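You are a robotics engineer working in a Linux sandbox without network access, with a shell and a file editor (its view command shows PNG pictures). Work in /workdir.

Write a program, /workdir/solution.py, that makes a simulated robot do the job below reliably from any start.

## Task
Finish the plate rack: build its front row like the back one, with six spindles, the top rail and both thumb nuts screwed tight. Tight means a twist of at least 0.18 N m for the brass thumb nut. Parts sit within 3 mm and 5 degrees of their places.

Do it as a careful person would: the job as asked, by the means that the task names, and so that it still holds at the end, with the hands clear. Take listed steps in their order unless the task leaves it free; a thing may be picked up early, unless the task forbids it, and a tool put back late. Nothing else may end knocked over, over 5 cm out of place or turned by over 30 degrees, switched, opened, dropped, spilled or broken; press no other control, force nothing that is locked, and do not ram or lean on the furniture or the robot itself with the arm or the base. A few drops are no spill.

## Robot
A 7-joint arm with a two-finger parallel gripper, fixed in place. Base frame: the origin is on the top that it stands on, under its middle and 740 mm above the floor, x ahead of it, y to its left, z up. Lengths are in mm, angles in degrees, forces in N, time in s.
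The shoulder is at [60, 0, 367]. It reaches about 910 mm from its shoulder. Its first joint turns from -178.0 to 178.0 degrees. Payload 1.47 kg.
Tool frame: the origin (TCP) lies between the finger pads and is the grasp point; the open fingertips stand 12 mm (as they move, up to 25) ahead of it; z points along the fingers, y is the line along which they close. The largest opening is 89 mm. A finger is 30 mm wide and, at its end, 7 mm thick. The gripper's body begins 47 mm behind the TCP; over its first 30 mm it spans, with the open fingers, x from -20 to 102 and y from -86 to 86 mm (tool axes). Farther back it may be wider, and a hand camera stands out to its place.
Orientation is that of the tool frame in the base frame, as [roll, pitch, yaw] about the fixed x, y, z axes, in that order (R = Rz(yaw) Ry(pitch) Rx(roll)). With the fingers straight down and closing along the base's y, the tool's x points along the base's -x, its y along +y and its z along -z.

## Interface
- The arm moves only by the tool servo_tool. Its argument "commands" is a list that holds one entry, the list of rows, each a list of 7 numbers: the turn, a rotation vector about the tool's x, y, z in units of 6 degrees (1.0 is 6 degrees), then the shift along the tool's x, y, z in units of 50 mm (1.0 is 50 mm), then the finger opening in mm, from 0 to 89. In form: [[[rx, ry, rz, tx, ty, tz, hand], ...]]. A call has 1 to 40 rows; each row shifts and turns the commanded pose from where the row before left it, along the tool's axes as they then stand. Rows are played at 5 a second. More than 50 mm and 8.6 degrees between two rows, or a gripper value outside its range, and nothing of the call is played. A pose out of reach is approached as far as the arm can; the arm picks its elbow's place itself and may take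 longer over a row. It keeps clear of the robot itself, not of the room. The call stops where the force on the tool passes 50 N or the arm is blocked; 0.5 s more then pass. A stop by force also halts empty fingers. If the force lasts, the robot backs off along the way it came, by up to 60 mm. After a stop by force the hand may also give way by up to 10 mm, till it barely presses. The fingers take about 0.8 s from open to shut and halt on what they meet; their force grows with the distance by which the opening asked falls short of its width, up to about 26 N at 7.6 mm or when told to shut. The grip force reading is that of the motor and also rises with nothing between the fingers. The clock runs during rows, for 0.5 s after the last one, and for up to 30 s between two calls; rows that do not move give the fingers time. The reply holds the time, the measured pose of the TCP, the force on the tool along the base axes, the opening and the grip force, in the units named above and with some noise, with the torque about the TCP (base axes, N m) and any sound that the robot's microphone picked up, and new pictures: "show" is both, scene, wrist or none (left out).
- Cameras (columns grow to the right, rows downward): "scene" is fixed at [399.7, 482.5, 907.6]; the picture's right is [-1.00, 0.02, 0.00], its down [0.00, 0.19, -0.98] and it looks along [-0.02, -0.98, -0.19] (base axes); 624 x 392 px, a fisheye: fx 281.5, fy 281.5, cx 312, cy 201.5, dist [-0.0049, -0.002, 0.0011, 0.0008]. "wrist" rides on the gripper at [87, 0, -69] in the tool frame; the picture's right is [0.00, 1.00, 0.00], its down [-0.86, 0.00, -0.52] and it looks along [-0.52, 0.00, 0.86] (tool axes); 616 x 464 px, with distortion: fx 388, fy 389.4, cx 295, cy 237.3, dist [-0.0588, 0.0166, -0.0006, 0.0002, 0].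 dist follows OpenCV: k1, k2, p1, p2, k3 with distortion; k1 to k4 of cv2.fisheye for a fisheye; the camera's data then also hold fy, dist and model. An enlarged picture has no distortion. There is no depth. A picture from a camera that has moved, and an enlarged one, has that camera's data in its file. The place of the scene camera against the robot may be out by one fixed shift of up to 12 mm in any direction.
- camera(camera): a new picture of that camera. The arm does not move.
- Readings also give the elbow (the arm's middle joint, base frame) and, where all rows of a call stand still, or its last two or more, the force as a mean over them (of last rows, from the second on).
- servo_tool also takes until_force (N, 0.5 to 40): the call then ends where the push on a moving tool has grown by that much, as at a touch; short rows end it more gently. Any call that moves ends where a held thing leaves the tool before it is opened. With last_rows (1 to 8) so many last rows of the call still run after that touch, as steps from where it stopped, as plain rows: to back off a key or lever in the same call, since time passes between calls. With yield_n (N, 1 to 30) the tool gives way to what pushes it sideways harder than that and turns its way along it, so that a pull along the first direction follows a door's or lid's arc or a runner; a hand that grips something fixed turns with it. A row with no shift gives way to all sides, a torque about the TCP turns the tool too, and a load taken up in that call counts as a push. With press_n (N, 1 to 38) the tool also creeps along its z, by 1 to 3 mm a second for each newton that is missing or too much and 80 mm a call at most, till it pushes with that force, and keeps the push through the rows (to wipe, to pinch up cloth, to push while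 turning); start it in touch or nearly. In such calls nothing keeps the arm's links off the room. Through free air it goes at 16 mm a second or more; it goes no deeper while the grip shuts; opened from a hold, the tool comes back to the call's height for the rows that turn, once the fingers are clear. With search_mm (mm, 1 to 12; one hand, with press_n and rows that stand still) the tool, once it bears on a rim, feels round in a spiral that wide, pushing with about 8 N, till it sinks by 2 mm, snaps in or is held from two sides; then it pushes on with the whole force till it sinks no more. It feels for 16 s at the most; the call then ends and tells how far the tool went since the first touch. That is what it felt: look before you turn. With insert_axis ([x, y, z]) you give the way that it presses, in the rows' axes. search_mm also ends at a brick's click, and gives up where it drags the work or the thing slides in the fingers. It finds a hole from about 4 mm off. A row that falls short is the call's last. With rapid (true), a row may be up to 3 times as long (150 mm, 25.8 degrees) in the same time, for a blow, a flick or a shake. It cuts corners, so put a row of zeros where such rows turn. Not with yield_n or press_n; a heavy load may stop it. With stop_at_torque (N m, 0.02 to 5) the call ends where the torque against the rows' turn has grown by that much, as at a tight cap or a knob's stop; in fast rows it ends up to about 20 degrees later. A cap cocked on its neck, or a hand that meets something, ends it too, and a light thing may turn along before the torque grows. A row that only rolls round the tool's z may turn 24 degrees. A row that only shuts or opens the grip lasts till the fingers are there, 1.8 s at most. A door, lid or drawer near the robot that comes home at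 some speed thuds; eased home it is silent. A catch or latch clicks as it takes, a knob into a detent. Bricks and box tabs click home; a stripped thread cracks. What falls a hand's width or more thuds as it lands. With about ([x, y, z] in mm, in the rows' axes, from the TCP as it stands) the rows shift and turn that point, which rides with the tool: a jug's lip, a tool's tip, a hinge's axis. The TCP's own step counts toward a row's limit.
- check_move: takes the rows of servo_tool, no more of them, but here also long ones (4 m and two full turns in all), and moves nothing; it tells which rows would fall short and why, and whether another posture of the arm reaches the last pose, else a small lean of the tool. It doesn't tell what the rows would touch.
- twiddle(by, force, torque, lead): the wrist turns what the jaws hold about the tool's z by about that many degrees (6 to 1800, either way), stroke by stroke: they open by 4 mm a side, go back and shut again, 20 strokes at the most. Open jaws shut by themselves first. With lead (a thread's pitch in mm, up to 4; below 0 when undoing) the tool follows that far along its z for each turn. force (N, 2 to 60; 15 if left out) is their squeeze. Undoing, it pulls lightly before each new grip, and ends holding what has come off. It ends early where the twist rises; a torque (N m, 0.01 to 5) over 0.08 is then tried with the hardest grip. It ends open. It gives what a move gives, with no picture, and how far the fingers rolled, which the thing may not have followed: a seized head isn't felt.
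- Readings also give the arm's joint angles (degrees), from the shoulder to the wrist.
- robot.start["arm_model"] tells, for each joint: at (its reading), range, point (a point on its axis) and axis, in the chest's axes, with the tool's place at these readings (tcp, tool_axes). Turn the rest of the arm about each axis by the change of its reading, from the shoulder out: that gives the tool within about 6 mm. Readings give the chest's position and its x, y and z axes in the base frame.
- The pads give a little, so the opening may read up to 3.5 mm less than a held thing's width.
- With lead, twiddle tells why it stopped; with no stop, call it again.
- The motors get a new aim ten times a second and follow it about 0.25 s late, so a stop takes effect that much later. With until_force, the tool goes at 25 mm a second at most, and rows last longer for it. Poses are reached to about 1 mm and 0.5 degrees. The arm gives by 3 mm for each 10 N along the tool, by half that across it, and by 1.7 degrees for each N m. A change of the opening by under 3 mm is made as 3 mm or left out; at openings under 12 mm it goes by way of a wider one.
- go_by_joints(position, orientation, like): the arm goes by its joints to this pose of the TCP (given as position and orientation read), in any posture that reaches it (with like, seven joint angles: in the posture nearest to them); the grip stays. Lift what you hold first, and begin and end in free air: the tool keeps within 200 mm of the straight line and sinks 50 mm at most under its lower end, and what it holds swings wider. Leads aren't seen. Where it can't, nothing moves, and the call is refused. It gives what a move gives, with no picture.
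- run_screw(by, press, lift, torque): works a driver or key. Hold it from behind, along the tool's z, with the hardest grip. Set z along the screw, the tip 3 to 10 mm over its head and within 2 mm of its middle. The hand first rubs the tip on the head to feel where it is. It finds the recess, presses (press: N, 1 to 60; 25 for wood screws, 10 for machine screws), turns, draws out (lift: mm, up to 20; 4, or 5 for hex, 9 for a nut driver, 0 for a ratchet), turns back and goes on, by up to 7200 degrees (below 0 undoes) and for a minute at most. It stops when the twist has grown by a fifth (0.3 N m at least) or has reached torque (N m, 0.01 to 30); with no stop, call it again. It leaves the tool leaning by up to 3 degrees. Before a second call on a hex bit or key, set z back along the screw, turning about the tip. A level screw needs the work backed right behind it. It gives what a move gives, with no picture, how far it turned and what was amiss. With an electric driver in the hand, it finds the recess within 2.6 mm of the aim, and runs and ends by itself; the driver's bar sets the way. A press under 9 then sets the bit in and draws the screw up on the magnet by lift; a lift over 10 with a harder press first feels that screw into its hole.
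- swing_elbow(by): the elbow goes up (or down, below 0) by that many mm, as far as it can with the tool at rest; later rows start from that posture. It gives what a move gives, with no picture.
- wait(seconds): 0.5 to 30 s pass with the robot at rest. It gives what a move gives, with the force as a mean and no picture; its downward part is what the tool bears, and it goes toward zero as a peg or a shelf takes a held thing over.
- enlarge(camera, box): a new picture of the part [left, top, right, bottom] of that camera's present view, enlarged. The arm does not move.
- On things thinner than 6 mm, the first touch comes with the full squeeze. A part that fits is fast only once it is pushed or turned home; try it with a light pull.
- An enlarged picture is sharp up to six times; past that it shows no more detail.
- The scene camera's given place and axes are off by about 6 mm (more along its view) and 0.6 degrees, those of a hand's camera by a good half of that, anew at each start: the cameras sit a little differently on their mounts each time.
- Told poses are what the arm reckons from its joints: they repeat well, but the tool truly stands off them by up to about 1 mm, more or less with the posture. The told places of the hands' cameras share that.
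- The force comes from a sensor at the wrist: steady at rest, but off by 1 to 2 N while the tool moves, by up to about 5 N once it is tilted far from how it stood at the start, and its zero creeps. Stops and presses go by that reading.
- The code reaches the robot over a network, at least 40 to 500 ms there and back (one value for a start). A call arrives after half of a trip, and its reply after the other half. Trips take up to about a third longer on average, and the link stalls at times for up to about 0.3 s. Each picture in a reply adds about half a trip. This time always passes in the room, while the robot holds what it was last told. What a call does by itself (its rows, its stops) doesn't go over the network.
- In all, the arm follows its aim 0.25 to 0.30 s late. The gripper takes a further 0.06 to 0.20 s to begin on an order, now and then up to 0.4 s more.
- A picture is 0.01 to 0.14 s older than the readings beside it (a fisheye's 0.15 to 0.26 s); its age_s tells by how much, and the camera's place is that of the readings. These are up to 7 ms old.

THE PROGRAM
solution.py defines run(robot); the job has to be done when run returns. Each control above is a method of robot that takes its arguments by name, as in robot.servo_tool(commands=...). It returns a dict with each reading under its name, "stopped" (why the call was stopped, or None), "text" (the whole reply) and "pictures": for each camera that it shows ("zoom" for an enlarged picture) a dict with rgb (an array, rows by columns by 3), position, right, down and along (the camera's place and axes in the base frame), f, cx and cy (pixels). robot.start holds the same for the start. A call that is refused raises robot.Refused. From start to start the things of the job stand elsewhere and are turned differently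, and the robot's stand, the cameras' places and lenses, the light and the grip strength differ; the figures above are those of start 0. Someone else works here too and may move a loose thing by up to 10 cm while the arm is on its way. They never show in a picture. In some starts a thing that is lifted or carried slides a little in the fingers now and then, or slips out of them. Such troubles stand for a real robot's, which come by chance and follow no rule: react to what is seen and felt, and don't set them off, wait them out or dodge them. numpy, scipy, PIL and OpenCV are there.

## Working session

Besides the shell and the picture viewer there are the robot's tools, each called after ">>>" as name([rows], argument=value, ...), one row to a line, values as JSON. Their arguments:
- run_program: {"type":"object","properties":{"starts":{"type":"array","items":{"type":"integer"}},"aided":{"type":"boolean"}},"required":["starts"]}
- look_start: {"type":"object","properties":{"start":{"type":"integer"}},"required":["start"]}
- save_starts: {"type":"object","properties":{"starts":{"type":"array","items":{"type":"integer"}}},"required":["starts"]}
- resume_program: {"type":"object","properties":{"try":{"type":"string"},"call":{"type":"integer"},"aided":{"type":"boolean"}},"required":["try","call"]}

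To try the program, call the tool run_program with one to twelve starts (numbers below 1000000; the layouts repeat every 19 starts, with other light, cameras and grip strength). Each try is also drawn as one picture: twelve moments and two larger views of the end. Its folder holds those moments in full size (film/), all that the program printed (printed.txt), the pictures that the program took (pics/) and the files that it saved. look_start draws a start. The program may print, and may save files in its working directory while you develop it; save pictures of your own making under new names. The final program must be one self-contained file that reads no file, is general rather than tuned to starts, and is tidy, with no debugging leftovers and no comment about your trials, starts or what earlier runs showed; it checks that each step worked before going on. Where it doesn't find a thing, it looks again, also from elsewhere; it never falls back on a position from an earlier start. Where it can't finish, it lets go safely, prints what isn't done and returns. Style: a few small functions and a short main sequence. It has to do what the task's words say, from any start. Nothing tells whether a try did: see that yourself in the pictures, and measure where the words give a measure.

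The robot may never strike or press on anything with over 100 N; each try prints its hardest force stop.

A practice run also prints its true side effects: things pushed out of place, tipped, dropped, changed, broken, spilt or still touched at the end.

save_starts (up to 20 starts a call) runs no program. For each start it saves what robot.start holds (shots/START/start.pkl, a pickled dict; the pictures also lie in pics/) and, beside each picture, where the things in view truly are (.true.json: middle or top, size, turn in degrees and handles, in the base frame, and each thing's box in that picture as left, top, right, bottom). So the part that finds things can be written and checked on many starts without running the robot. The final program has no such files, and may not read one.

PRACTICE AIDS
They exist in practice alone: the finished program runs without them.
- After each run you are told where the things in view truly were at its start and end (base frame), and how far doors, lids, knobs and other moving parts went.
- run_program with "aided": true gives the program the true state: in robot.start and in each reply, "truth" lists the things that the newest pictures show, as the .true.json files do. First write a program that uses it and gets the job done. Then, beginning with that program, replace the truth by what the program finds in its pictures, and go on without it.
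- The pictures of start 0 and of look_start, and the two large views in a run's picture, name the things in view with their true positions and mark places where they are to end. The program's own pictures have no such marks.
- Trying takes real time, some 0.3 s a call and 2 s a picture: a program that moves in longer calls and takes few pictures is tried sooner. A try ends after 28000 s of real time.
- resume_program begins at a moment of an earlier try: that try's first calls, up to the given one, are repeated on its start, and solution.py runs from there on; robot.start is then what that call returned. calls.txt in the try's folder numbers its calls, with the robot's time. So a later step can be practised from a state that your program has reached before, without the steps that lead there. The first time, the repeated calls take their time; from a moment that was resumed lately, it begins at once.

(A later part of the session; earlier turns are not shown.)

View /workdir/pics/m.png

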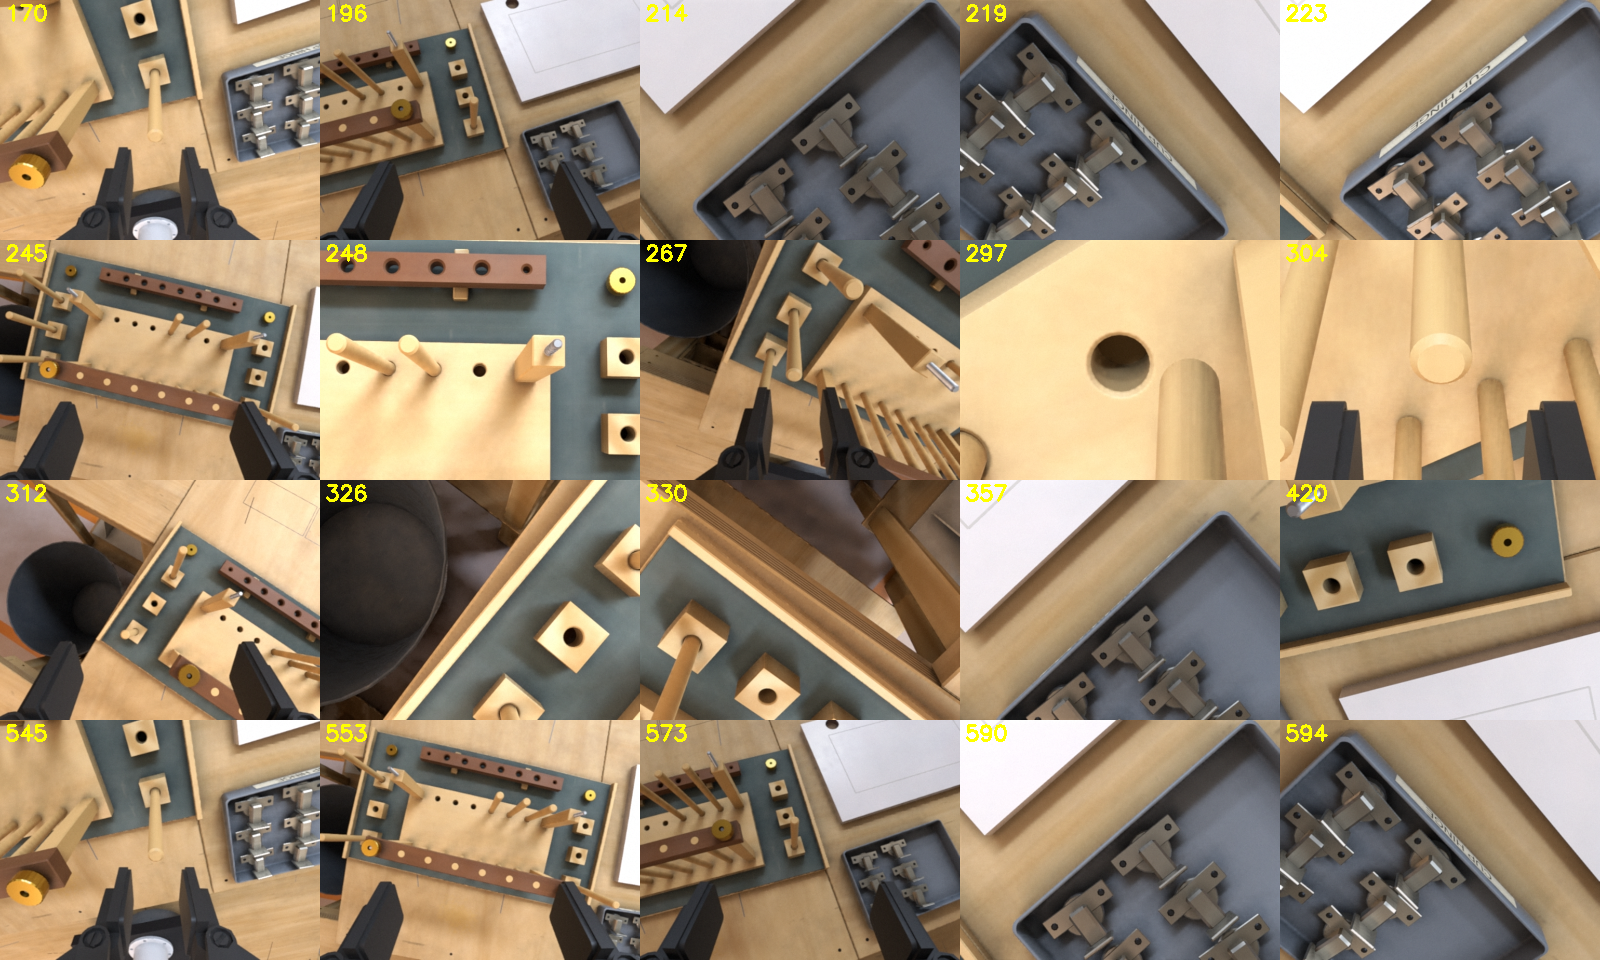

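```bash
cd /workdir && ls && ls src dev | head -150 && wc -l src/*.py solution.py && cmp solution.py dev/final_v13.py && echo same
```

```text
__pycache__
dev
pics
runs
shots
solution.py
src
start0
dev:
_resume.py
aided.py
base.py
body.pkl
build.sh
c_old.py
calls.py
cam.py
data.py
dbg.py
end.py
ends.py
exp_body.py
exp_drop.py
exp_held.py
exp_probe.py
exp_reach.py
exp_ring.py
exp_slid.py
exp_torque.py
fallen.pkl
fallen_0.pkl
fallen_1.pkl
final.py
final_v10.py
final_v12.py
final_v13.py
finder.py
lg.sh
mont.py
moved.py
nutlib.py
nuts.pkl
old.py
resume.py
sheet.py
show.py
src_v1
src_v10
src_v11
src_v12
src_v13
src_v2
src_v3
src_v4
src_v5
src_v6
src_v7
src_v8
src_v9
t1.py
t10.py
t100.py
t101.py
t102.py
t103.py
t11.py
t12.py
t13.py
t14.py
t15.py
t16.py
t17.py
t18.py
t19.py
t2.py
t20.py
t21.py
t22.py
t23.py
t3.py
t30.py
t31.py
t32.py
t33.py
t34.py
t35.py
t36.py
t37.py
t38.py
t4.py
t40.py
t41.py
t42.py
t43.py
t44.py
t45.py
t46.py
t47.py
t48.py
t49.py
t5.py
t50.py
t51.py
t52.py
t53.py
t54.py
t55.py
t56.py
t57.py
t58.py
t59.py
t6.py
t60.py
t61.py
t62.py
t63.py
t64.py
t65.py
t66.py
t67.py
t68.py
t69.py
t7.py
t70.py
t71.py
t72.py
t73.py
t74.py
t75.py
t76.py
t77.py
t78.py
t79.py
t8.py
t80.py
t81.py
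t82.py
t83.py
t84.py
t85.py
t86.py
t9.py
t90.py
t91.py
t92.py
t93.py
t94.py
t95.py
t96.py
t97.py
t98.py
t99.py
top.pkl
tw.py
vis.py
withv.py

src:
   131 src/a_head.py
   292 src/b_vision.py
   309 src/c_parts.py
   147 src/d_arm.py
   343 src/e_plan.py
   101 src/f_steps.py
   197 src/g_handling.py
    90 src/h_recovery.py
   106 src/i_job.py
  1694 solution.py
  3410 total
same
```

```bash
cd /workdir && sed -n 1,620p solution.py
```

```text
"""Finish the plate rack: six spindles, the top rail and two thumb nuts.

Everything is found with the hand camera. The rack's holes and dowel ends locate the rack and
calibrate that camera. Each part is measured just before it is taken and again in the fingers
just before it is fitted. Poses are 4 x 4 matrices in the base frame; mm and degrees throughout.
"""
from itertools import combinations, product

import cv2
import numpy as np
from scipy import ndimage
from scipy.optimize import least_squares
from scipy.spatial import cKDTree
from scipy.spatial.transform import Rotation

# The kit. The rack's frame has x along the rows, y towards the finished row, z up from the mat.
ROW = np.arange(-105.0, 106.0, 42.0)
FRONT, BACK, POST = -60.0, 60.0, 147.0
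BASE_TOP, HOLE_FLOOR, RAIL_TOP, STUD_TIP = 22.0, 4.0, 178.0, 191.0
HOLES = np.array([[x, FRONT, BASE_TOP - 0.5] for x in ROW])
DOWELS = np.array([[x, BACK, RAIL_TOP] for x in ROW])
SPINDLE_LENGTH, RAIL_HEIGHT, NUT_HEIGHT = 172.0, 18.0, 16.0
TABLE, HOLDER_TOP, RAIL_REST = -14.0, 24.0, 10.0
NUT_LEAD_IN, KNURL, THREAD_PITCH = 7.0, 10.5, 1.0
TIGHT_TORQUE, FINAL_TORQUE = 0.2, 0.34
ATTEMPTS = 6
CLEAR = 245.0  # height of the TCP at which the empty hand passes over the whole kit

# The robot.
SHOULDER = np.array([60.0, 0.0, 367.0])
UPPER_ARM, FOREARM, FOREARM_KINK, WRIST_OFFSET, HAND_LENGTH = 297.7, 351.2, 12.75, 76.0, 247.0
PLINTH = (0.0, 47.0, 0.0), (260.0, 315.0, 100.0)
FULL_SPAN = 630.0  # from the shoulder to the wrist, with a little to spare
FINGERTIP = 25.2
CAMERA_TILT = 31.0
UP = np.array([0.0, 0.0, 1.0])


class Trouble(Exception):
    """A step did not work as it should."""


# ---------------------------------------------------------------- geometry

def pose(position=(0, 0, 0), turn=(0, 0, 0)):
    """A pose from a position and a rotation vector."""
    T = np.eye(4)
    T[:3, :3] = Rotation.from_rotvec(np.radians(turn)).as_matrix()
    T[:3, 3] = position
    return T


def upright(position, yaw):
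    return pose(position, (0, 0, yaw))


def pointing_down(position, yaw, lean=0.0, roll=0.0):
    """A tool pose with its x towards yaw and the fingers swung that way by lean, and sideways by roll."""
    return upright(position, yaw) @ pose(turn=(180 + roll, 0, 0)) @ pose(turn=(0, lean, 0))


def along(point, direction):
    """A pose at a point with its z along a direction and its y level."""
    return upright(point, heading(direction)) @ pose(turn=(0, 90 - elevation(direction), 0))


def raised(T, height):
    return pose(UP * height) @ T


def backed(T, distance):
    return T @ pose((0, 0, -distance))


def inverse(T):
    return np.linalg.inv(T)


def apply(T, points):
    return np.asarray(points, float) @ T[:3, :3].T + T[:3, 3]


def turn_of(T):
    return np.degrees(Rotation.from_matrix(T[:3, :3]).as_rotvec())


def heading(vector):
    return np.degrees(np.arctan2(vector[..., 1], vector[..., 0]))


def elevation(vector):
    return np.degrees(np.arctan2(vector[2], np.hypot(*vector[:2])))


def bearing(point):
    return heading(point - SHOULDER)


def radius(point):
    return np.hypot(*(point - SHOULDER)[:2])


def polar(distance, angle, z):
    return apply(upright((*SHOULDER[:2], z), angle), (distance, 0, 0))


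def wrapped(angle):
    return (angle + 180) % 360 - 180


def unit(vector):
    return vector / np.maximum(np.linalg.norm(vector, axis=-1, keepdims=True), 1e-9)


def dot(a, b):
    return np.sum(a * b, -1, keepdims=True)


def angle_about(axis, a, b):
    return np.degrees(np.arctan2(dot(np.cross(a, b), axis), dot(a, b)))[..., 0]


def distance(a, b):
    return np.linalg.norm((a - b)[:3, 3])


def in_world(poses, points):
    """Points of a body at each of a stack of its poses."""
    return points @ np.swapaxes(poses[..., :3, :3], -1, -2) + poses[..., None, :3, 3]


# ---------------------------------------------------------------- pictures

class View:
    """A picture of the hand camera, with the camera's corrected pose."""

    def __init__(self, picture, told, correction, opening=np.inf):
        self.rgb = picture["rgb"].astype(np.float32)
        self.light = np.log(self.rgb @ np.float32([0.5, 0.4, 0.1]) + 12)
        self.tint = np.log(cv2.GaussianBlur(self.rgb, (0, 0), 0.7) + 12)
        self.smooth = cv2.GaussianBlur(self.tint, (0, 0), 0.7)
        self.focal = np.array([picture["f"], picture.get("fy", picture["f"])])
        self.centre = np.array([picture["cx"], picture["cy"]])
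        self.dist = np.array(picture.get("dist", np.zeros(5)), float)
        self.told, self.opening = told, opening
        self.pose = told @ correction
        self.covered = np.zeros(self.light.shape, np.uint8)

    @property
    def eye(self):
        return self.pose[:3, 3]

    def project(self, points):
        local = (np.asarray(points, float) - self.eye) @ self.pose[:3, :3]
        x, y = np.moveaxis(np.clip(local[..., :2] / np.maximum(local[..., 2:], 1e-3), -2, 2), -1, 0)
        k1, k2, p1, p2, k3 = self.dist
        r2 = x * x + y * y
        gain = 1 + r2 * (k1 + r2 * (k2 + r2 * k3))
        bent = np.stack([x * gain + 2 * p1 * x * y + p2 * (r2 + 2 * x * x),
                         y * gain + 2 * p2 * x * y + p1 * (r2 + 2 * y * y)], -1)
        return bent * self.focal + self.centre

    def rays(self, pixels):
        bent = (np.reshape(pixels, (-1, 1, 2)) - self.centre) / self.focal
        flat = cv2.undistortPoints(bent, np.eye(3), self.dist).reshape(-1, 2)
        return np.column_stack([flat, np.ones(len(flat))]) @ self.pose[:3, :3].T

    def at_height(self, pixels, z):
        rays = self.rays(pixels)
        return self.eye + rays * ((z - self.eye[2]) / np.minimum(rays[:, 2:], -0.01))

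    def scale(self, points):
        """Pixels for each mm at these points."""
        return self.focal[0] / np.maximum((points - self.eye) @ self.pose[:3, 2], 1.0)

    def contains(self, pixels):
        """Whether pixels lie in the picture, clear of the fingers and of what is covered."""
        x, y = np.moveaxis((pixels - self.centre) / self.focal, -1, 0)
        inside = np.all((pixels > 2) & (pixels < np.array(self.light.shape[::-1]) - 3), -1)
        columns, rows = np.moveaxis(pixels.astype(int) * inside[..., None], -1, 0)
        beside = abs(x) - self.opening / 250
        return inside & (self.covered[rows, columns] == 0) & ((y < 0.1) | (beside < 0) | (beside > 0.05 + 0.8 * y))

    def cover(self, boxes, level):
        """Leaves out of the picture what the boxes hide of things that lie below a level."""
        for middle, half in boxes:
            corners = apply(middle, (half + 1) * list(product((-1, 1), repeat=3)))
            if corners[:, 2].max() > level:
                corners[:, 2] = np.maximum(corners[:, 2], level)
                cv2.fillConvexPoly(self.covered, cv2.convexHull(self.project(corners).astype(np.int32)), 1)

    def sample(self, layer, points):
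        return read(layer, self.project(points))


def read(layer, pixels):
    """The values of an image at a two-dimensional array of pixels."""
    return cv2.remap(layer, pixels.astype(np.float32), None, cv2.INTER_LINEAR,
                     borderMode=cv2.BORDER_REPLICATE)


def grid(xs, ys, z=0.0):
    x, y = np.meshgrid(xs, ys)
    return np.stack([x, y, np.full(x.shape, float(z))], -1)


def peaks(score, spacing, floor):
    """The indices of the local maxima of an array, best first."""
    found = np.argwhere((score == ndimage.maximum_filter(score, spacing)) & (score > floor))
    return found[np.argsort(-score[tuple(found.T)])]


def stand_out(layer, inside, around):
    """How much higher a layer is under one mask than under another, at each place."""
    return cv2.filter2D(layer, -1, np.float32(inside / inside.sum() - around / around.sum()))


# ---------------------------------------------------------------- round marks: holes and dowel ends

def blobs(view, sign):
    """Pixels and radii of the dark (sign -1) or light (sign 1) round spots in a picture."""
    sigmas = 2 * 1.3 ** np.arange(8)
    roundness = []
    for sigma in sigmas:
        smooth = cv2.GaussianBlur(-sign * view.light, (0, 0), sigma)
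        xx, yy, xy = (cv2.Sobel(smooth, -1, *order) / 4 for order in ((2, 0), (0, 2), (1, 1)))
        roundness.append(sigma ** 2 * ((xx + yy) / 2 - np.hypot((xx - yy) / 2, xy)))
    found = peaks(np.array(roundness), (5, 7, 7), 0.05)[:120]
    return found[:, :0:-1].astype(float), 1.41 * sigmas[found[:, 0]]


def level_rows(view, pixels, radii):
    """The two ends of every level row of six spots that has the spindles' spacing and size."""
    rays = view.rays(pixels)
    drop = np.maximum(-rays[:, 2], 0.05)
    spots, sizes = rays[:, :2] / drop[:, None], radii / view.focal[0] / drop
    a, b = np.triu_indices(len(spots), 1)
    depth = np.ptp(ROW) / np.maximum(np.linalg.norm(spots[a] - spots[b], axis=1), 1e-6)
    between = spots[a, None] + np.linspace(0.2, 0.8, 4)[:, None] * (spots[b] - spots[a])[:, None]
    misses = cKDTree(spots).query(between)[0] * depth[:, None]
    good = (((misses < 3).sum(1) >= 3) & (depth > 90) & (depth < 900)
            & (abs(sizes[a] * depth - 6.5) < 3.5) & (abs(sizes[b] * depth - 6.5) < 3.5))
    return [[view.eye + d * np.append(spots[k], -1) for k in (i, j)]
            for i, j, d in zip(a[good], b[good], depth[good])]


def spot_rack(view):
    """The likeliest pose of the rack in a picture, and how many of its twelve marks agree."""
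    kinds = [(marks, *blobs(view, sign)) for marks, sign in ((HOLES, -1), (DOWELS, 1))]
    kinds = [kind for kind in kinds if len(kind[1]) >= 5]

    def agreement(rack):
        total = 0.0
        for marks, pixels, _ in kinds:
            marks = apply(rack, marks)
            misses = cKDTree(view.at_height(pixels, marks[0, 2])).query(marks)[0]
            total += np.maximum(0, 1 - (misses / 12) ** 2).sum()
        return total

    guesses = [upright((a + b) / 2, heading(b - a) + flip) @ pose(-marks.mean(0))
               for marks, pixels, radii in kinds
               for a, b in level_rows(view, pixels, radii) for flip in (0, 180)]
    return max(((g, agreement(g)) for g in guesses), key=lambda g: g[1], default=(None, 0.0))


def find_disc(view, near, size, sign, reach):
    """The middle of a level dark or light disc of radius size within reach of a point, or None."""
    step = 0.5
    span = np.arange(-int((reach + 1.6 * size) / step), int((reach + 1.6 * size) / step) + 1) * step
    patch = grid(span, span)
    away = np.linalg.norm(patch, axis=-1)
    score = stand_out(sign * view.sample(view.light, near + patch), away < 0.9 * size,
                      (away > 1.1 * size) & (away < 1.45 * size))
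    middle = near + patch.reshape(-1, 3)[np.argmax(np.where(away <= reach, score, -9))]
    spokes, radii = circle(1.0, count=40)[0], np.linspace(0.55, 1.45, 37) * size
    terms = np.column_stack([spokes[:, :2], np.ones(len(spokes))])
    for _ in range(2):
        profiles = sign * view.sample(view.light, middle + spokes[:, None] * radii[:, None])
        fall = -ndimage.gaussian_filter1d(profiles, 2, order=1, mode="nearest")
        steepest = np.maximum(fall - 0.6 * fall.max(1, keepdims=True), 1e-9)
        rim, weight = steepest @ radii / steepest.sum(1), np.ones(len(spokes))
        for _ in range(5):
            dx, dy, found_size = np.linalg.lstsq(terms * weight[:, None], rim * weight, rcond=None)[0]
            error = rim - terms @ (dx, dy, found_size)
            weight = 1 / np.hypot(1, error / 0.25)
        middle = middle + (dx, dy, 0)
    clear = (abs(error) < 0.7) & (profiles[:, :8].mean(1) - profiles[:, -8:].mean(1) > 0.2)
    whole = view.contains(view.project(middle + size * spokes)).all()
    return middle if whole and clear.mean() > 0.8 and abs(found_size / size - 1) < 0.2 else None


def sighting(view, rack):
    """A view, the rack's marks that it shows near their places, and their pixels."""
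    pairs = [(mark, find_disc(view, apply(rack, mark), size, sign, 8))
             for marks, size, sign in ((HOLES, 6.0, -1), (DOWELS, 5.4, 1)) for mark in marks]
    pairs = np.reshape([pair for pair in pairs if pair[1] is not None], (-1, 2, 3))
    return view, pairs[:, 0], view.project(pairs[:, 1])


def calibrate(sightings, correction, rack, freedom):
    """The camera's correction and the rack's pose that fit the sightings best, and the misfit.

    freedom is how far the camera and the rack's height may be off."""
    def unpack(x):
        return correction @ pose(x[:3], x[3:6]), rack @ upright((*x[7:9], x[6]), x[9])

    def misfit(x):
        correction, placed = unpack(x)
        errors = [x[:7] * (1, 1, 1, 1, 1, 1, 0.1) / freedom]
        for view, marks, pixels in sightings:
            view.pose = view.told @ correction
            points = apply(placed, marks)
            errors.append(((view.project(points) - pixels) / view.scale(points)[:, None]).ravel())
        return np.concatenate(errors)

    best = least_squares(misfit, np.zeros(10), loss="soft_l1", f_scale=0.3)
    return *unpack(best.x), np.median(abs(best.fun[7:]))


# ---------------------------------------------------------------- outlines of the parts
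# An outline is a pair of arrays in the part's frame: points, and the directions along it there.

def circle(size, centre=(0, 0, 0), count=24, towards=0.0, arc=360.0):
    angles = np.radians(towards + arc * ((np.arange(count) + 0.5) / count - 0.5))
    spokes = np.column_stack([np.cos(angles), np.sin(angles), np.zeros(count)])
    return centre + size * spokes, np.cross(UP, spokes)


def line(start, end, count):
    return np.linspace(start, end, count), np.tile(unit(np.subtract(end, start, dtype=float)), (count, 1))


def joined(*outlines):
    return tuple(np.concatenate(arrays) for arrays in zip(*outlines))


def rectangle(length, width, z, counts):
    corners = np.array([(x * length / 2, y * width / 2, z) for x, y in ((-1, -1), (1, -1), (1, 1), (-1, 1))])
    return joined(*(line(a + 2 * unit(b - a), b - 2 * unit(b - a), count)
                    for a, b, count in zip(corners, np.roll(corners, -1, 0), 2 * counts)))


def flanks(eye, size, low, high, count):
    """The two edges of an upright cylinder as they are seen from eye."""
    side = size * unit(np.cross(UP, eye))
    return joined(*(line(s * side + UP * low, s * side + UP * high, count) for s in (-1, 1)))


def across(view, poses, outline):
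    """The pixels of an outline at each of the poses, and steps of one mm across it there."""
    points = in_world(poses, outline[0])
    pixels = view.project(points)
    tangent = unit(view.project(in_world(poses, outline[0] + 0.1 * outline[1])) - pixels)
    return pixels, tangent[..., ::-1] * (1, -1) * view.scale(points)[..., None]


def edge_support(view, poses, outline, width):
    """For each pose, from 0 to 1: how clearly the picture has edges along the outline, within width."""
    support = []
    for batch in np.array_split(poses, len(poses) // 4000 + 1):
        pixels, steps = across(view, batch, outline)
        over, along = (np.linalg.norm(read(view.smooth, pixels + step) - read(view.smooth, pixels - step), axis=-1)
                       for step in (width * steps, width * steps[..., ::-1] * (1, -1)))
        support.append(np.mean(np.maximum(over - along, 0) / (over + 0.08) * view.contains(pixels), -1))
    return np.concatenate(support)


def nearest_edges(view, T, outline, reach):
    """For each point of an outline: the pixel of the clearest edge nearby, the way across, a weight."""
    (pixels,), (steps,) = across(view, T[None], outline)
    offsets = np.linspace(-1.5 * reach, 1.5 * reach, 61)
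    profiles = read(view.rgb, pixels[:, None] + steps[:, None] * offsets[:, None])
    blur = max(2.0, 0.6 / (view.scale(apply(T, outline[0].mean(0))) * (offsets[1] - offsets[0])))
    slope = np.linalg.norm(ndimage.gaussian_filter1d(profiles, blur, 1, order=1, mode="nearest"), axis=-1)
    best = np.argmax(slope * np.exp(-0.5 * (offsets / reach) ** 2), 1)[:, None]
    height = np.take_along_axis(slope, best, 1)
    crest = np.maximum(slope - 0.7 * height, 1e-9) * (abs(np.arange(61) - best) <= 2 * blur)
    contrast = 2.5 * blur * height[:, 0] / (2 * profiles.mean((1, 2)) + 40)
    weight = contrast ** 2 / (contrast ** 2 + 0.06 ** 2) * view.contains(pixels)
    found = pixels + steps * (crest @ offsets / crest.sum(1))[:, None]
    return found, steps / (np.sum(steps ** 2, 1, keepdims=True) + 1e-9), weight


def fit_outline(views, shape, guess, freedom, reach=1.5):
    """The pose near guess at which shape(eye) lies on the pictures' edges, and the share that does.

    freedom tells how far the part may be off along and about each of its own axes."""
    outlines = [shape(apply(inverse(guess), view.eye)) for view in views]
    x = np.zeros(6)

    def placed(x):
        return guess @ pose(*(x * freedom).reshape(2, 3))

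    def gaps(x, edges):
        return np.concatenate([np.sum((view.project(apply(placed(x), outline[0])) - found) * way, 1)
                               for view, outline, (found, way, _) in zip(views, outlines, edges)])

    for within in (reach, 0.6 * reach, 0.4 * reach):
        edges = [nearest_edges(view, placed(x), outline, within) for view, outline in zip(views, outlines)]
        weight = np.concatenate([edge[2] for edge in edges])
        for _ in range(4):
            gap = gaps(x, edges)
            slopes = np.column_stack([(gaps(x + d, edges) - gap) / 0.01 for d in 0.01 * np.eye(6)])
            trust = weight / (1 + (gap / (0.3 * within)) ** 2) / 0.4 ** 2
            x = x - np.linalg.solve(slopes.T * trust @ slopes + np.eye(6), slopes.T * trust @ gap + x)
    seen = sum(view.contains(view.project(apply(placed(x), o[0]))).sum() for view, o in zip(views, outlines))
    return placed(x), np.sum(weight * (abs(gaps(x, edges)) < 0.3 * reach)) / max(seen, 20)


def refit(views, shape, guess, others, freedom, reach=2.0):
    """As fit_outline, but where that fits poorly it also tries the likeliest of some other poses."""
    best, share = fit_outline(views, shape, guess, freedom, reach)
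    if share > 0.75:
        return best, share
    support = sum(edge_support(view, others, shape(apply(inverse(guess), view.eye)), 1.0) for view in views)
    ends, fits = in_world(others, shape(UP)[0][::10]), [(best, share, 0.12)]
    for _ in range(6):
        k = np.argmax(support)
        fits.append((*fit_outline(views, shape, others[k], freedom, reach), 0.0))
        support[abs(ends - ends[k]).max((1, 2)) < 5] = 0
    return max(fits, key=lambda fit: fit[1] + fit[2])[:2]


# ---------------------------------------------------------------- the kinds of part
# Each has its frame in the middle of its underside. masks(|x|, |y|) are the part and its
# surroundings seen from above, hue is what sets it off, grips are poses of the tool on it,
# sink is how far it goes down into its place, slack how far short of that it may seem to stop,
# and pushes are the forces tried there.
# A fallen one is tried in each of its tumbles, and is pinched with one of its rolls at one of its waists,
# which each have a cost.

IN_HAND = (1.5, 1, 1.5, 0.4, 1, 0.2)


def slides(xs, zs, turns):
    """The ways in which a part may have moved between the pads, in the tool's frame."""
    return np.reshape(np.array([pose((x, 0, z)) for x in xs for z in zs])[:, None]
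                      @ [pose(turn=(0, turn, 0)) for turn in turns], (-1, 4, 4))


def pinch(x, low, lean, roll=0):
    """A tool pose on a part, with the lowest corner of the fingertips at the height low."""
    corner = 15 * abs(np.sin(np.radians(lean))) + 26 * abs(np.sin(np.radians(roll)))
    return (pose((x, 0, 9), (roll, 0, 0)) @ pointing_down(UP * (low + corner - 9), 0, lean)
            @ pose((0, 0, -FINGERTIP)))


class Holder:
    size, hue, contrast, turns = (36.3, 36.3, HOLDER_TOP), (0.5, 0, 0.5), 0.4, (0,)

    @staticmethod
    def masks(x, y):
        return (np.maximum(x, y) < 15) & (np.hypot(x, y) > 9), abs(np.maximum(x, y) - 24) < 4

    @staticmethod
    def outline(eye):
        return rectangle(*Holder.size, [7, 7])


class Spindle:
    name, size, opening, hover = "spindle", (12.0, 12.0, SPINDLE_LENGTH), 30.0, 66.0
    sink = BASE_TOP - HOLE_FLOOR
    grips = [pointing_down(UP * SPINDLE_LENGTH, 0, lean) @ pose((max(lean, 0) / 4 - 4, 0, 16))
             for lean in (0, 12, -12, 24, -24)]
    symmetry, stand_off = range(0, 360, 15), (0, 14, 32)
    put_turns = [side + turn for side in (-90, 90) for turn in (-30, 30, -45, 45)]
    count, pushes, slack = 6, (5, 12), 3.5
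    waists, rolls = [(UP * z, 0) for z in (160, 140, 115, 86)], (0,)
    tumbles = slides((0, -5, 5), (0, -7, 7), (0, -3, 3))

    @staticmethod
    def socket(eye):
        return circle(6.2, UP * (Spindle.sink - 0.5), 32)

    @staticmethod
    def end(eye, z=SPINDLE_LENGTH):
        """The edges of a chamfered end that can be seen from eye."""
        outward = 1 if z else -1
        facing = (eye[2] - z) * outward / (np.hypot(*eye[:2]) + 1)
        arc = 2 * np.degrees(np.arccos(np.clip(-0.64 * facing, -1, 1)))
        face = circle(4.4, (0, 0, z), 20, heading(eye), 360 if facing > 0.15 else arc)
        shoulder = circle(6.0, (0, 0, z - 2.5 * outward), 16, heading(eye), max(arc, 160))
        return joined(face, shoulder) if arc > 60 else shoulder

    @staticmethod
    def outline(eye):
        return joined(flanks(eye, 6.0, 4, SPINDLE_LENGTH - 4, 20), Spindle.end(eye), Spindle.end(eye, 0))

    @staticmethod
    def above_base(eye):
        return joined(flanks(eye, 6.0, Spindle.sink + 4, SPINDLE_LENGTH - 4, 20), Spindle.end(eye))


class Rail:
    name, size, opening, hover = "top rail", (330.0, 28.0, RAIL_HEIGHT), 35.0, 80.0
    count, pushes, slack, sink = 1, (5, 12, 20), 3.5, STUD_TIP - RAIL_TOP + RAIL_HEIGHT
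    hue, contrast, turns = (1, -2, 1), 0.08, range(-90, 90, 3)
    grips = [pinch(x, low, lean, side * roll) for x in (0, -42, 42) for lean in (0, 12, -12, 24, -24, 36)
             for low, roll in ((-7, 0), (2, 0), (-3, 5), (3, 8.5), (-7, 16), (1.5, 16))
             for side in ((1, -1) if roll else (1,))]
    symmetry = put_turns = (0, 180)
    stand_off = (0, 0, 53)
    waists, rolls = [((x, 0, 13), (x / 70) ** 2) for x in range(-150, 151, 50)], (0, -12, 12)
    tumbles = [pose(UP * z, (roll, pitch, 0)) for z in (0, -9) for roll in (0, -25, 25) for pitch in (0, -4, 4)]
    slides = slides(range(-20, 21, 2), range(-2, 21, 2), range(-20, 21, 1))

    @staticmethod
    def masks(x, y):
        return (x < 163) & (y < 12), (x < 180) & (y < 25) & ((x > 167) | (y > 17))

    @staticmethod
    def outline(eye):
        edges = [rectangle(*Rail.size, [34, 6])]
        for top in grid(ROW, 0, RAIL_HEIGHT)[0]:
            slope = elevation(eye - top)
            edges += [circle(8.4, top, 12)] * int(slope > 20)
            edges += [circle(6.4, top - 2 * UP, 12, heading(top - eye), 360 if slope > 55 else 170)] * int(slope > 30)
        return joined(*edges)


class Nut:
    name, size, opening, hover, sink = "thumb nut", (25.0, 25.0, NUT_HEIGHT), 42.0, 60.0, NUT_LEAD_IN
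    hue, contrast, turns = (0, 1, -1), 0.33, (0,)
    grips = [pinch(0, 2, lean) for lean in (0, 12, -12, 24, -24, 33)]
    symmetry = put_turns = range(0, 360, 15)
    stand_off = (-13, 0, 29)
    count, pushes, slack = 2, (5, 12), 1.5
    waists, rolls = [(UP * KNURL, 0), (UP * (KNURL - 3), 3)], (0, -10, 10, -20, 20)
    tumbles = [upright((0, 0, 0), yaw) @ pose(turn=(0, tilt, 0))
               for tilt, step in ((0, 360), (38, 45), (90, 30), (140, 45), (180, 360)) for yaw in range(0, 360, step)]
    slides = slides(np.arange(-12, 13, 1.5), np.arange(-3, 14, 1.5), range(-30, 31, 6))

    @staticmethod
    def masks(x, y):
        return abs(np.hypot(x, y) - 8) < 4, abs(np.hypot(x, y) - 18) < 4

    @staticmethod
    def socket(eye):
        return joined(circle(2.0, UP * NUT_LEAD_IN, 24), flanks(eye, 2.9, -4, NUT_LEAD_IN - 1.5, 6))

    @staticmethod
    def outline(eye):
        slope = elevation(eye - UP * KNURL)
        face, rim, other_rim = (UP * (KNURL + np.copysign(1, slope) * z) for z in (5.5, 5, -5))
        edges = [(circle(12.2, face, 16, heading(-eye), 180), abs(slope) < 60),
                 (circle(12.65, rim, 16, heading(-eye), 180), abs(slope) >= 60),
                 (circle(12.65, other_rim if np.hypot(*eye[:2]) > 12 else rim, 10, heading(eye), 120), True),
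                 (circle(3.3, UP * NUT_HEIGHT * (slope > 0), 16), abs(slope) > 18),
                 (circle(7.5, UP * 0, 10, heading(eye), 150), slope < 18),
                 (flanks(eye, 12.6, 7, 14, 4), abs(slope) < 18)]
        return joined(*(edge for edge, seen in edges if seen))


# ---------------------------------------------------------------- finding parts that lie level

MAP = grid(*[np.arange(-270, 271, 1.5)] * 2)


def top_view(views, frame, hue):
    """A map of a hue on a level plane; the median of the views hides what stands higher."""
    pixels = [view.project(apply(frame, MAP)) for view in views]
    maps = np.ma.array([read(view.tint @ np.float32(hue), p) for view, p in zip(views, pixels)],
                       mask=[~view.contains(p) for view, p in zip(views, pixels)])
    merged = np.ma.median(maps, 0)
    return np.float32(merged.filled(np.ma.median(merged)))


def spots(views, frame, kind):
    """Rough poses, and their contrasts, of things of a kind's hue and size on the plane of a frame."""
    layer, scores = top_view(views, raised(frame, kind.size[2]), kind.hue), []
    for turn in kind.turns:
        inside, around = kind.masks(*np.moveaxis(abs(apply(upright((0, 0, 0), -turn), MAP)), -1, 0)[:2])
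        window = ndimage.find_objects(np.uint8(around))[0]
        scores.append(stand_out(layer, inside[window], around[window]))
    return [(frame @ upright(MAP[i, j], kind.turns[k]), scores[k][i, j])
            for k, i, j in peaks(np.array(scores), (99, 15, 15), kind.contrast)[:12]]


def find_level(views, frame, kind):
    """The poses of the things of a kind that stand on the plane of a frame, clearest first."""
    fits = [(*fit_outline(views, kind.outline, T, (3, 3, 0.02, 0.02, 0.02, 3), 3), contrast)
            for T, contrast in spots(views, frame, kind)]
    return [T for T, support, contrast in sorted(fits, key=lambda fit: -fit[1] * fit[2]) if support > 0.5]


def find_standing(views, goal):
    """The pose of the spindle that stands in a hole, however it leans there, or None."""
    leans = np.array([pose(turn=turn) for turn in grid(*[np.arange(-3, 3.1, 0.5)] * 2).reshape(-1, 3)])
    spindle, share = refit(views, Spindle.above_base, goal, goal @ leans, (0.3, 0.3, 0.02, 1.5, 1.5, 0.01))
    return spindle if share > 0.28 and elevation(spindle[:3, 2]) > 87 else None


# ---------------------------------------------------------------- finding a spindle in the fingers

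def swung(spindle, angles, axis=(0, 1, 0)):
    """Poses of a spindle that has swung about its top."""
    top = pose(UP * SPINDLE_LENGTH)
    return spindle @ top @ [pose(turn=turn) for turn in np.outer(angles, axis)] @ inverse(top)


def end_support(view, poses, z):
    """For each pose: how well it shows a spindle's end at z, with plain maple leading up to it."""
    eye = apply(inverse(poses[len(poses) // 2]), view.eye)
    side = 6 * unit(eye * (1, 1, 0)) + UP * abs(z - np.arange(4.0, 60 if z else 20))[:, None]
    colours, face = (view.sample(view.tint, in_world(poses, points)) for points in (side, UP[None] * z))
    warmth = np.clip(np.min(colours[:, :16, 0] - colours[:, :16, 2], 1) / 0.15, 0, 1)
    plain = 1 / (1 + (np.max(abs(np.diff(colours[..., 0])), 1) / 0.25) ** 2)
    step = np.linalg.norm(face[:, 0] - colours[:, 0], axis=-1)
    return edge_support(view, poses, Spindle.end(eye, z), 0.45) * warmth * plain * (step / (step + 0.1) if z else 1)


def top_pattern(view, spindle):
    """The edges round a held spindle's top, to tell by whether it has moved since another picture."""
    top, patch = apply(spindle, UP * SPINDLE_LENGTH), grid(np.arange(-4, 4, 0.25), np.arange(-9, 5, 0.25))
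    light = read(view.light, view.project(top) + view.scale(top) * patch[..., :2])
    slope = ndimage.gaussian_filter(light, (1.5, 2), order=(1, 0), mode="nearest").ravel()
    return np.sqrt(abs(slope - np.median(slope)))


def top_support(view, spindle, moves):
```

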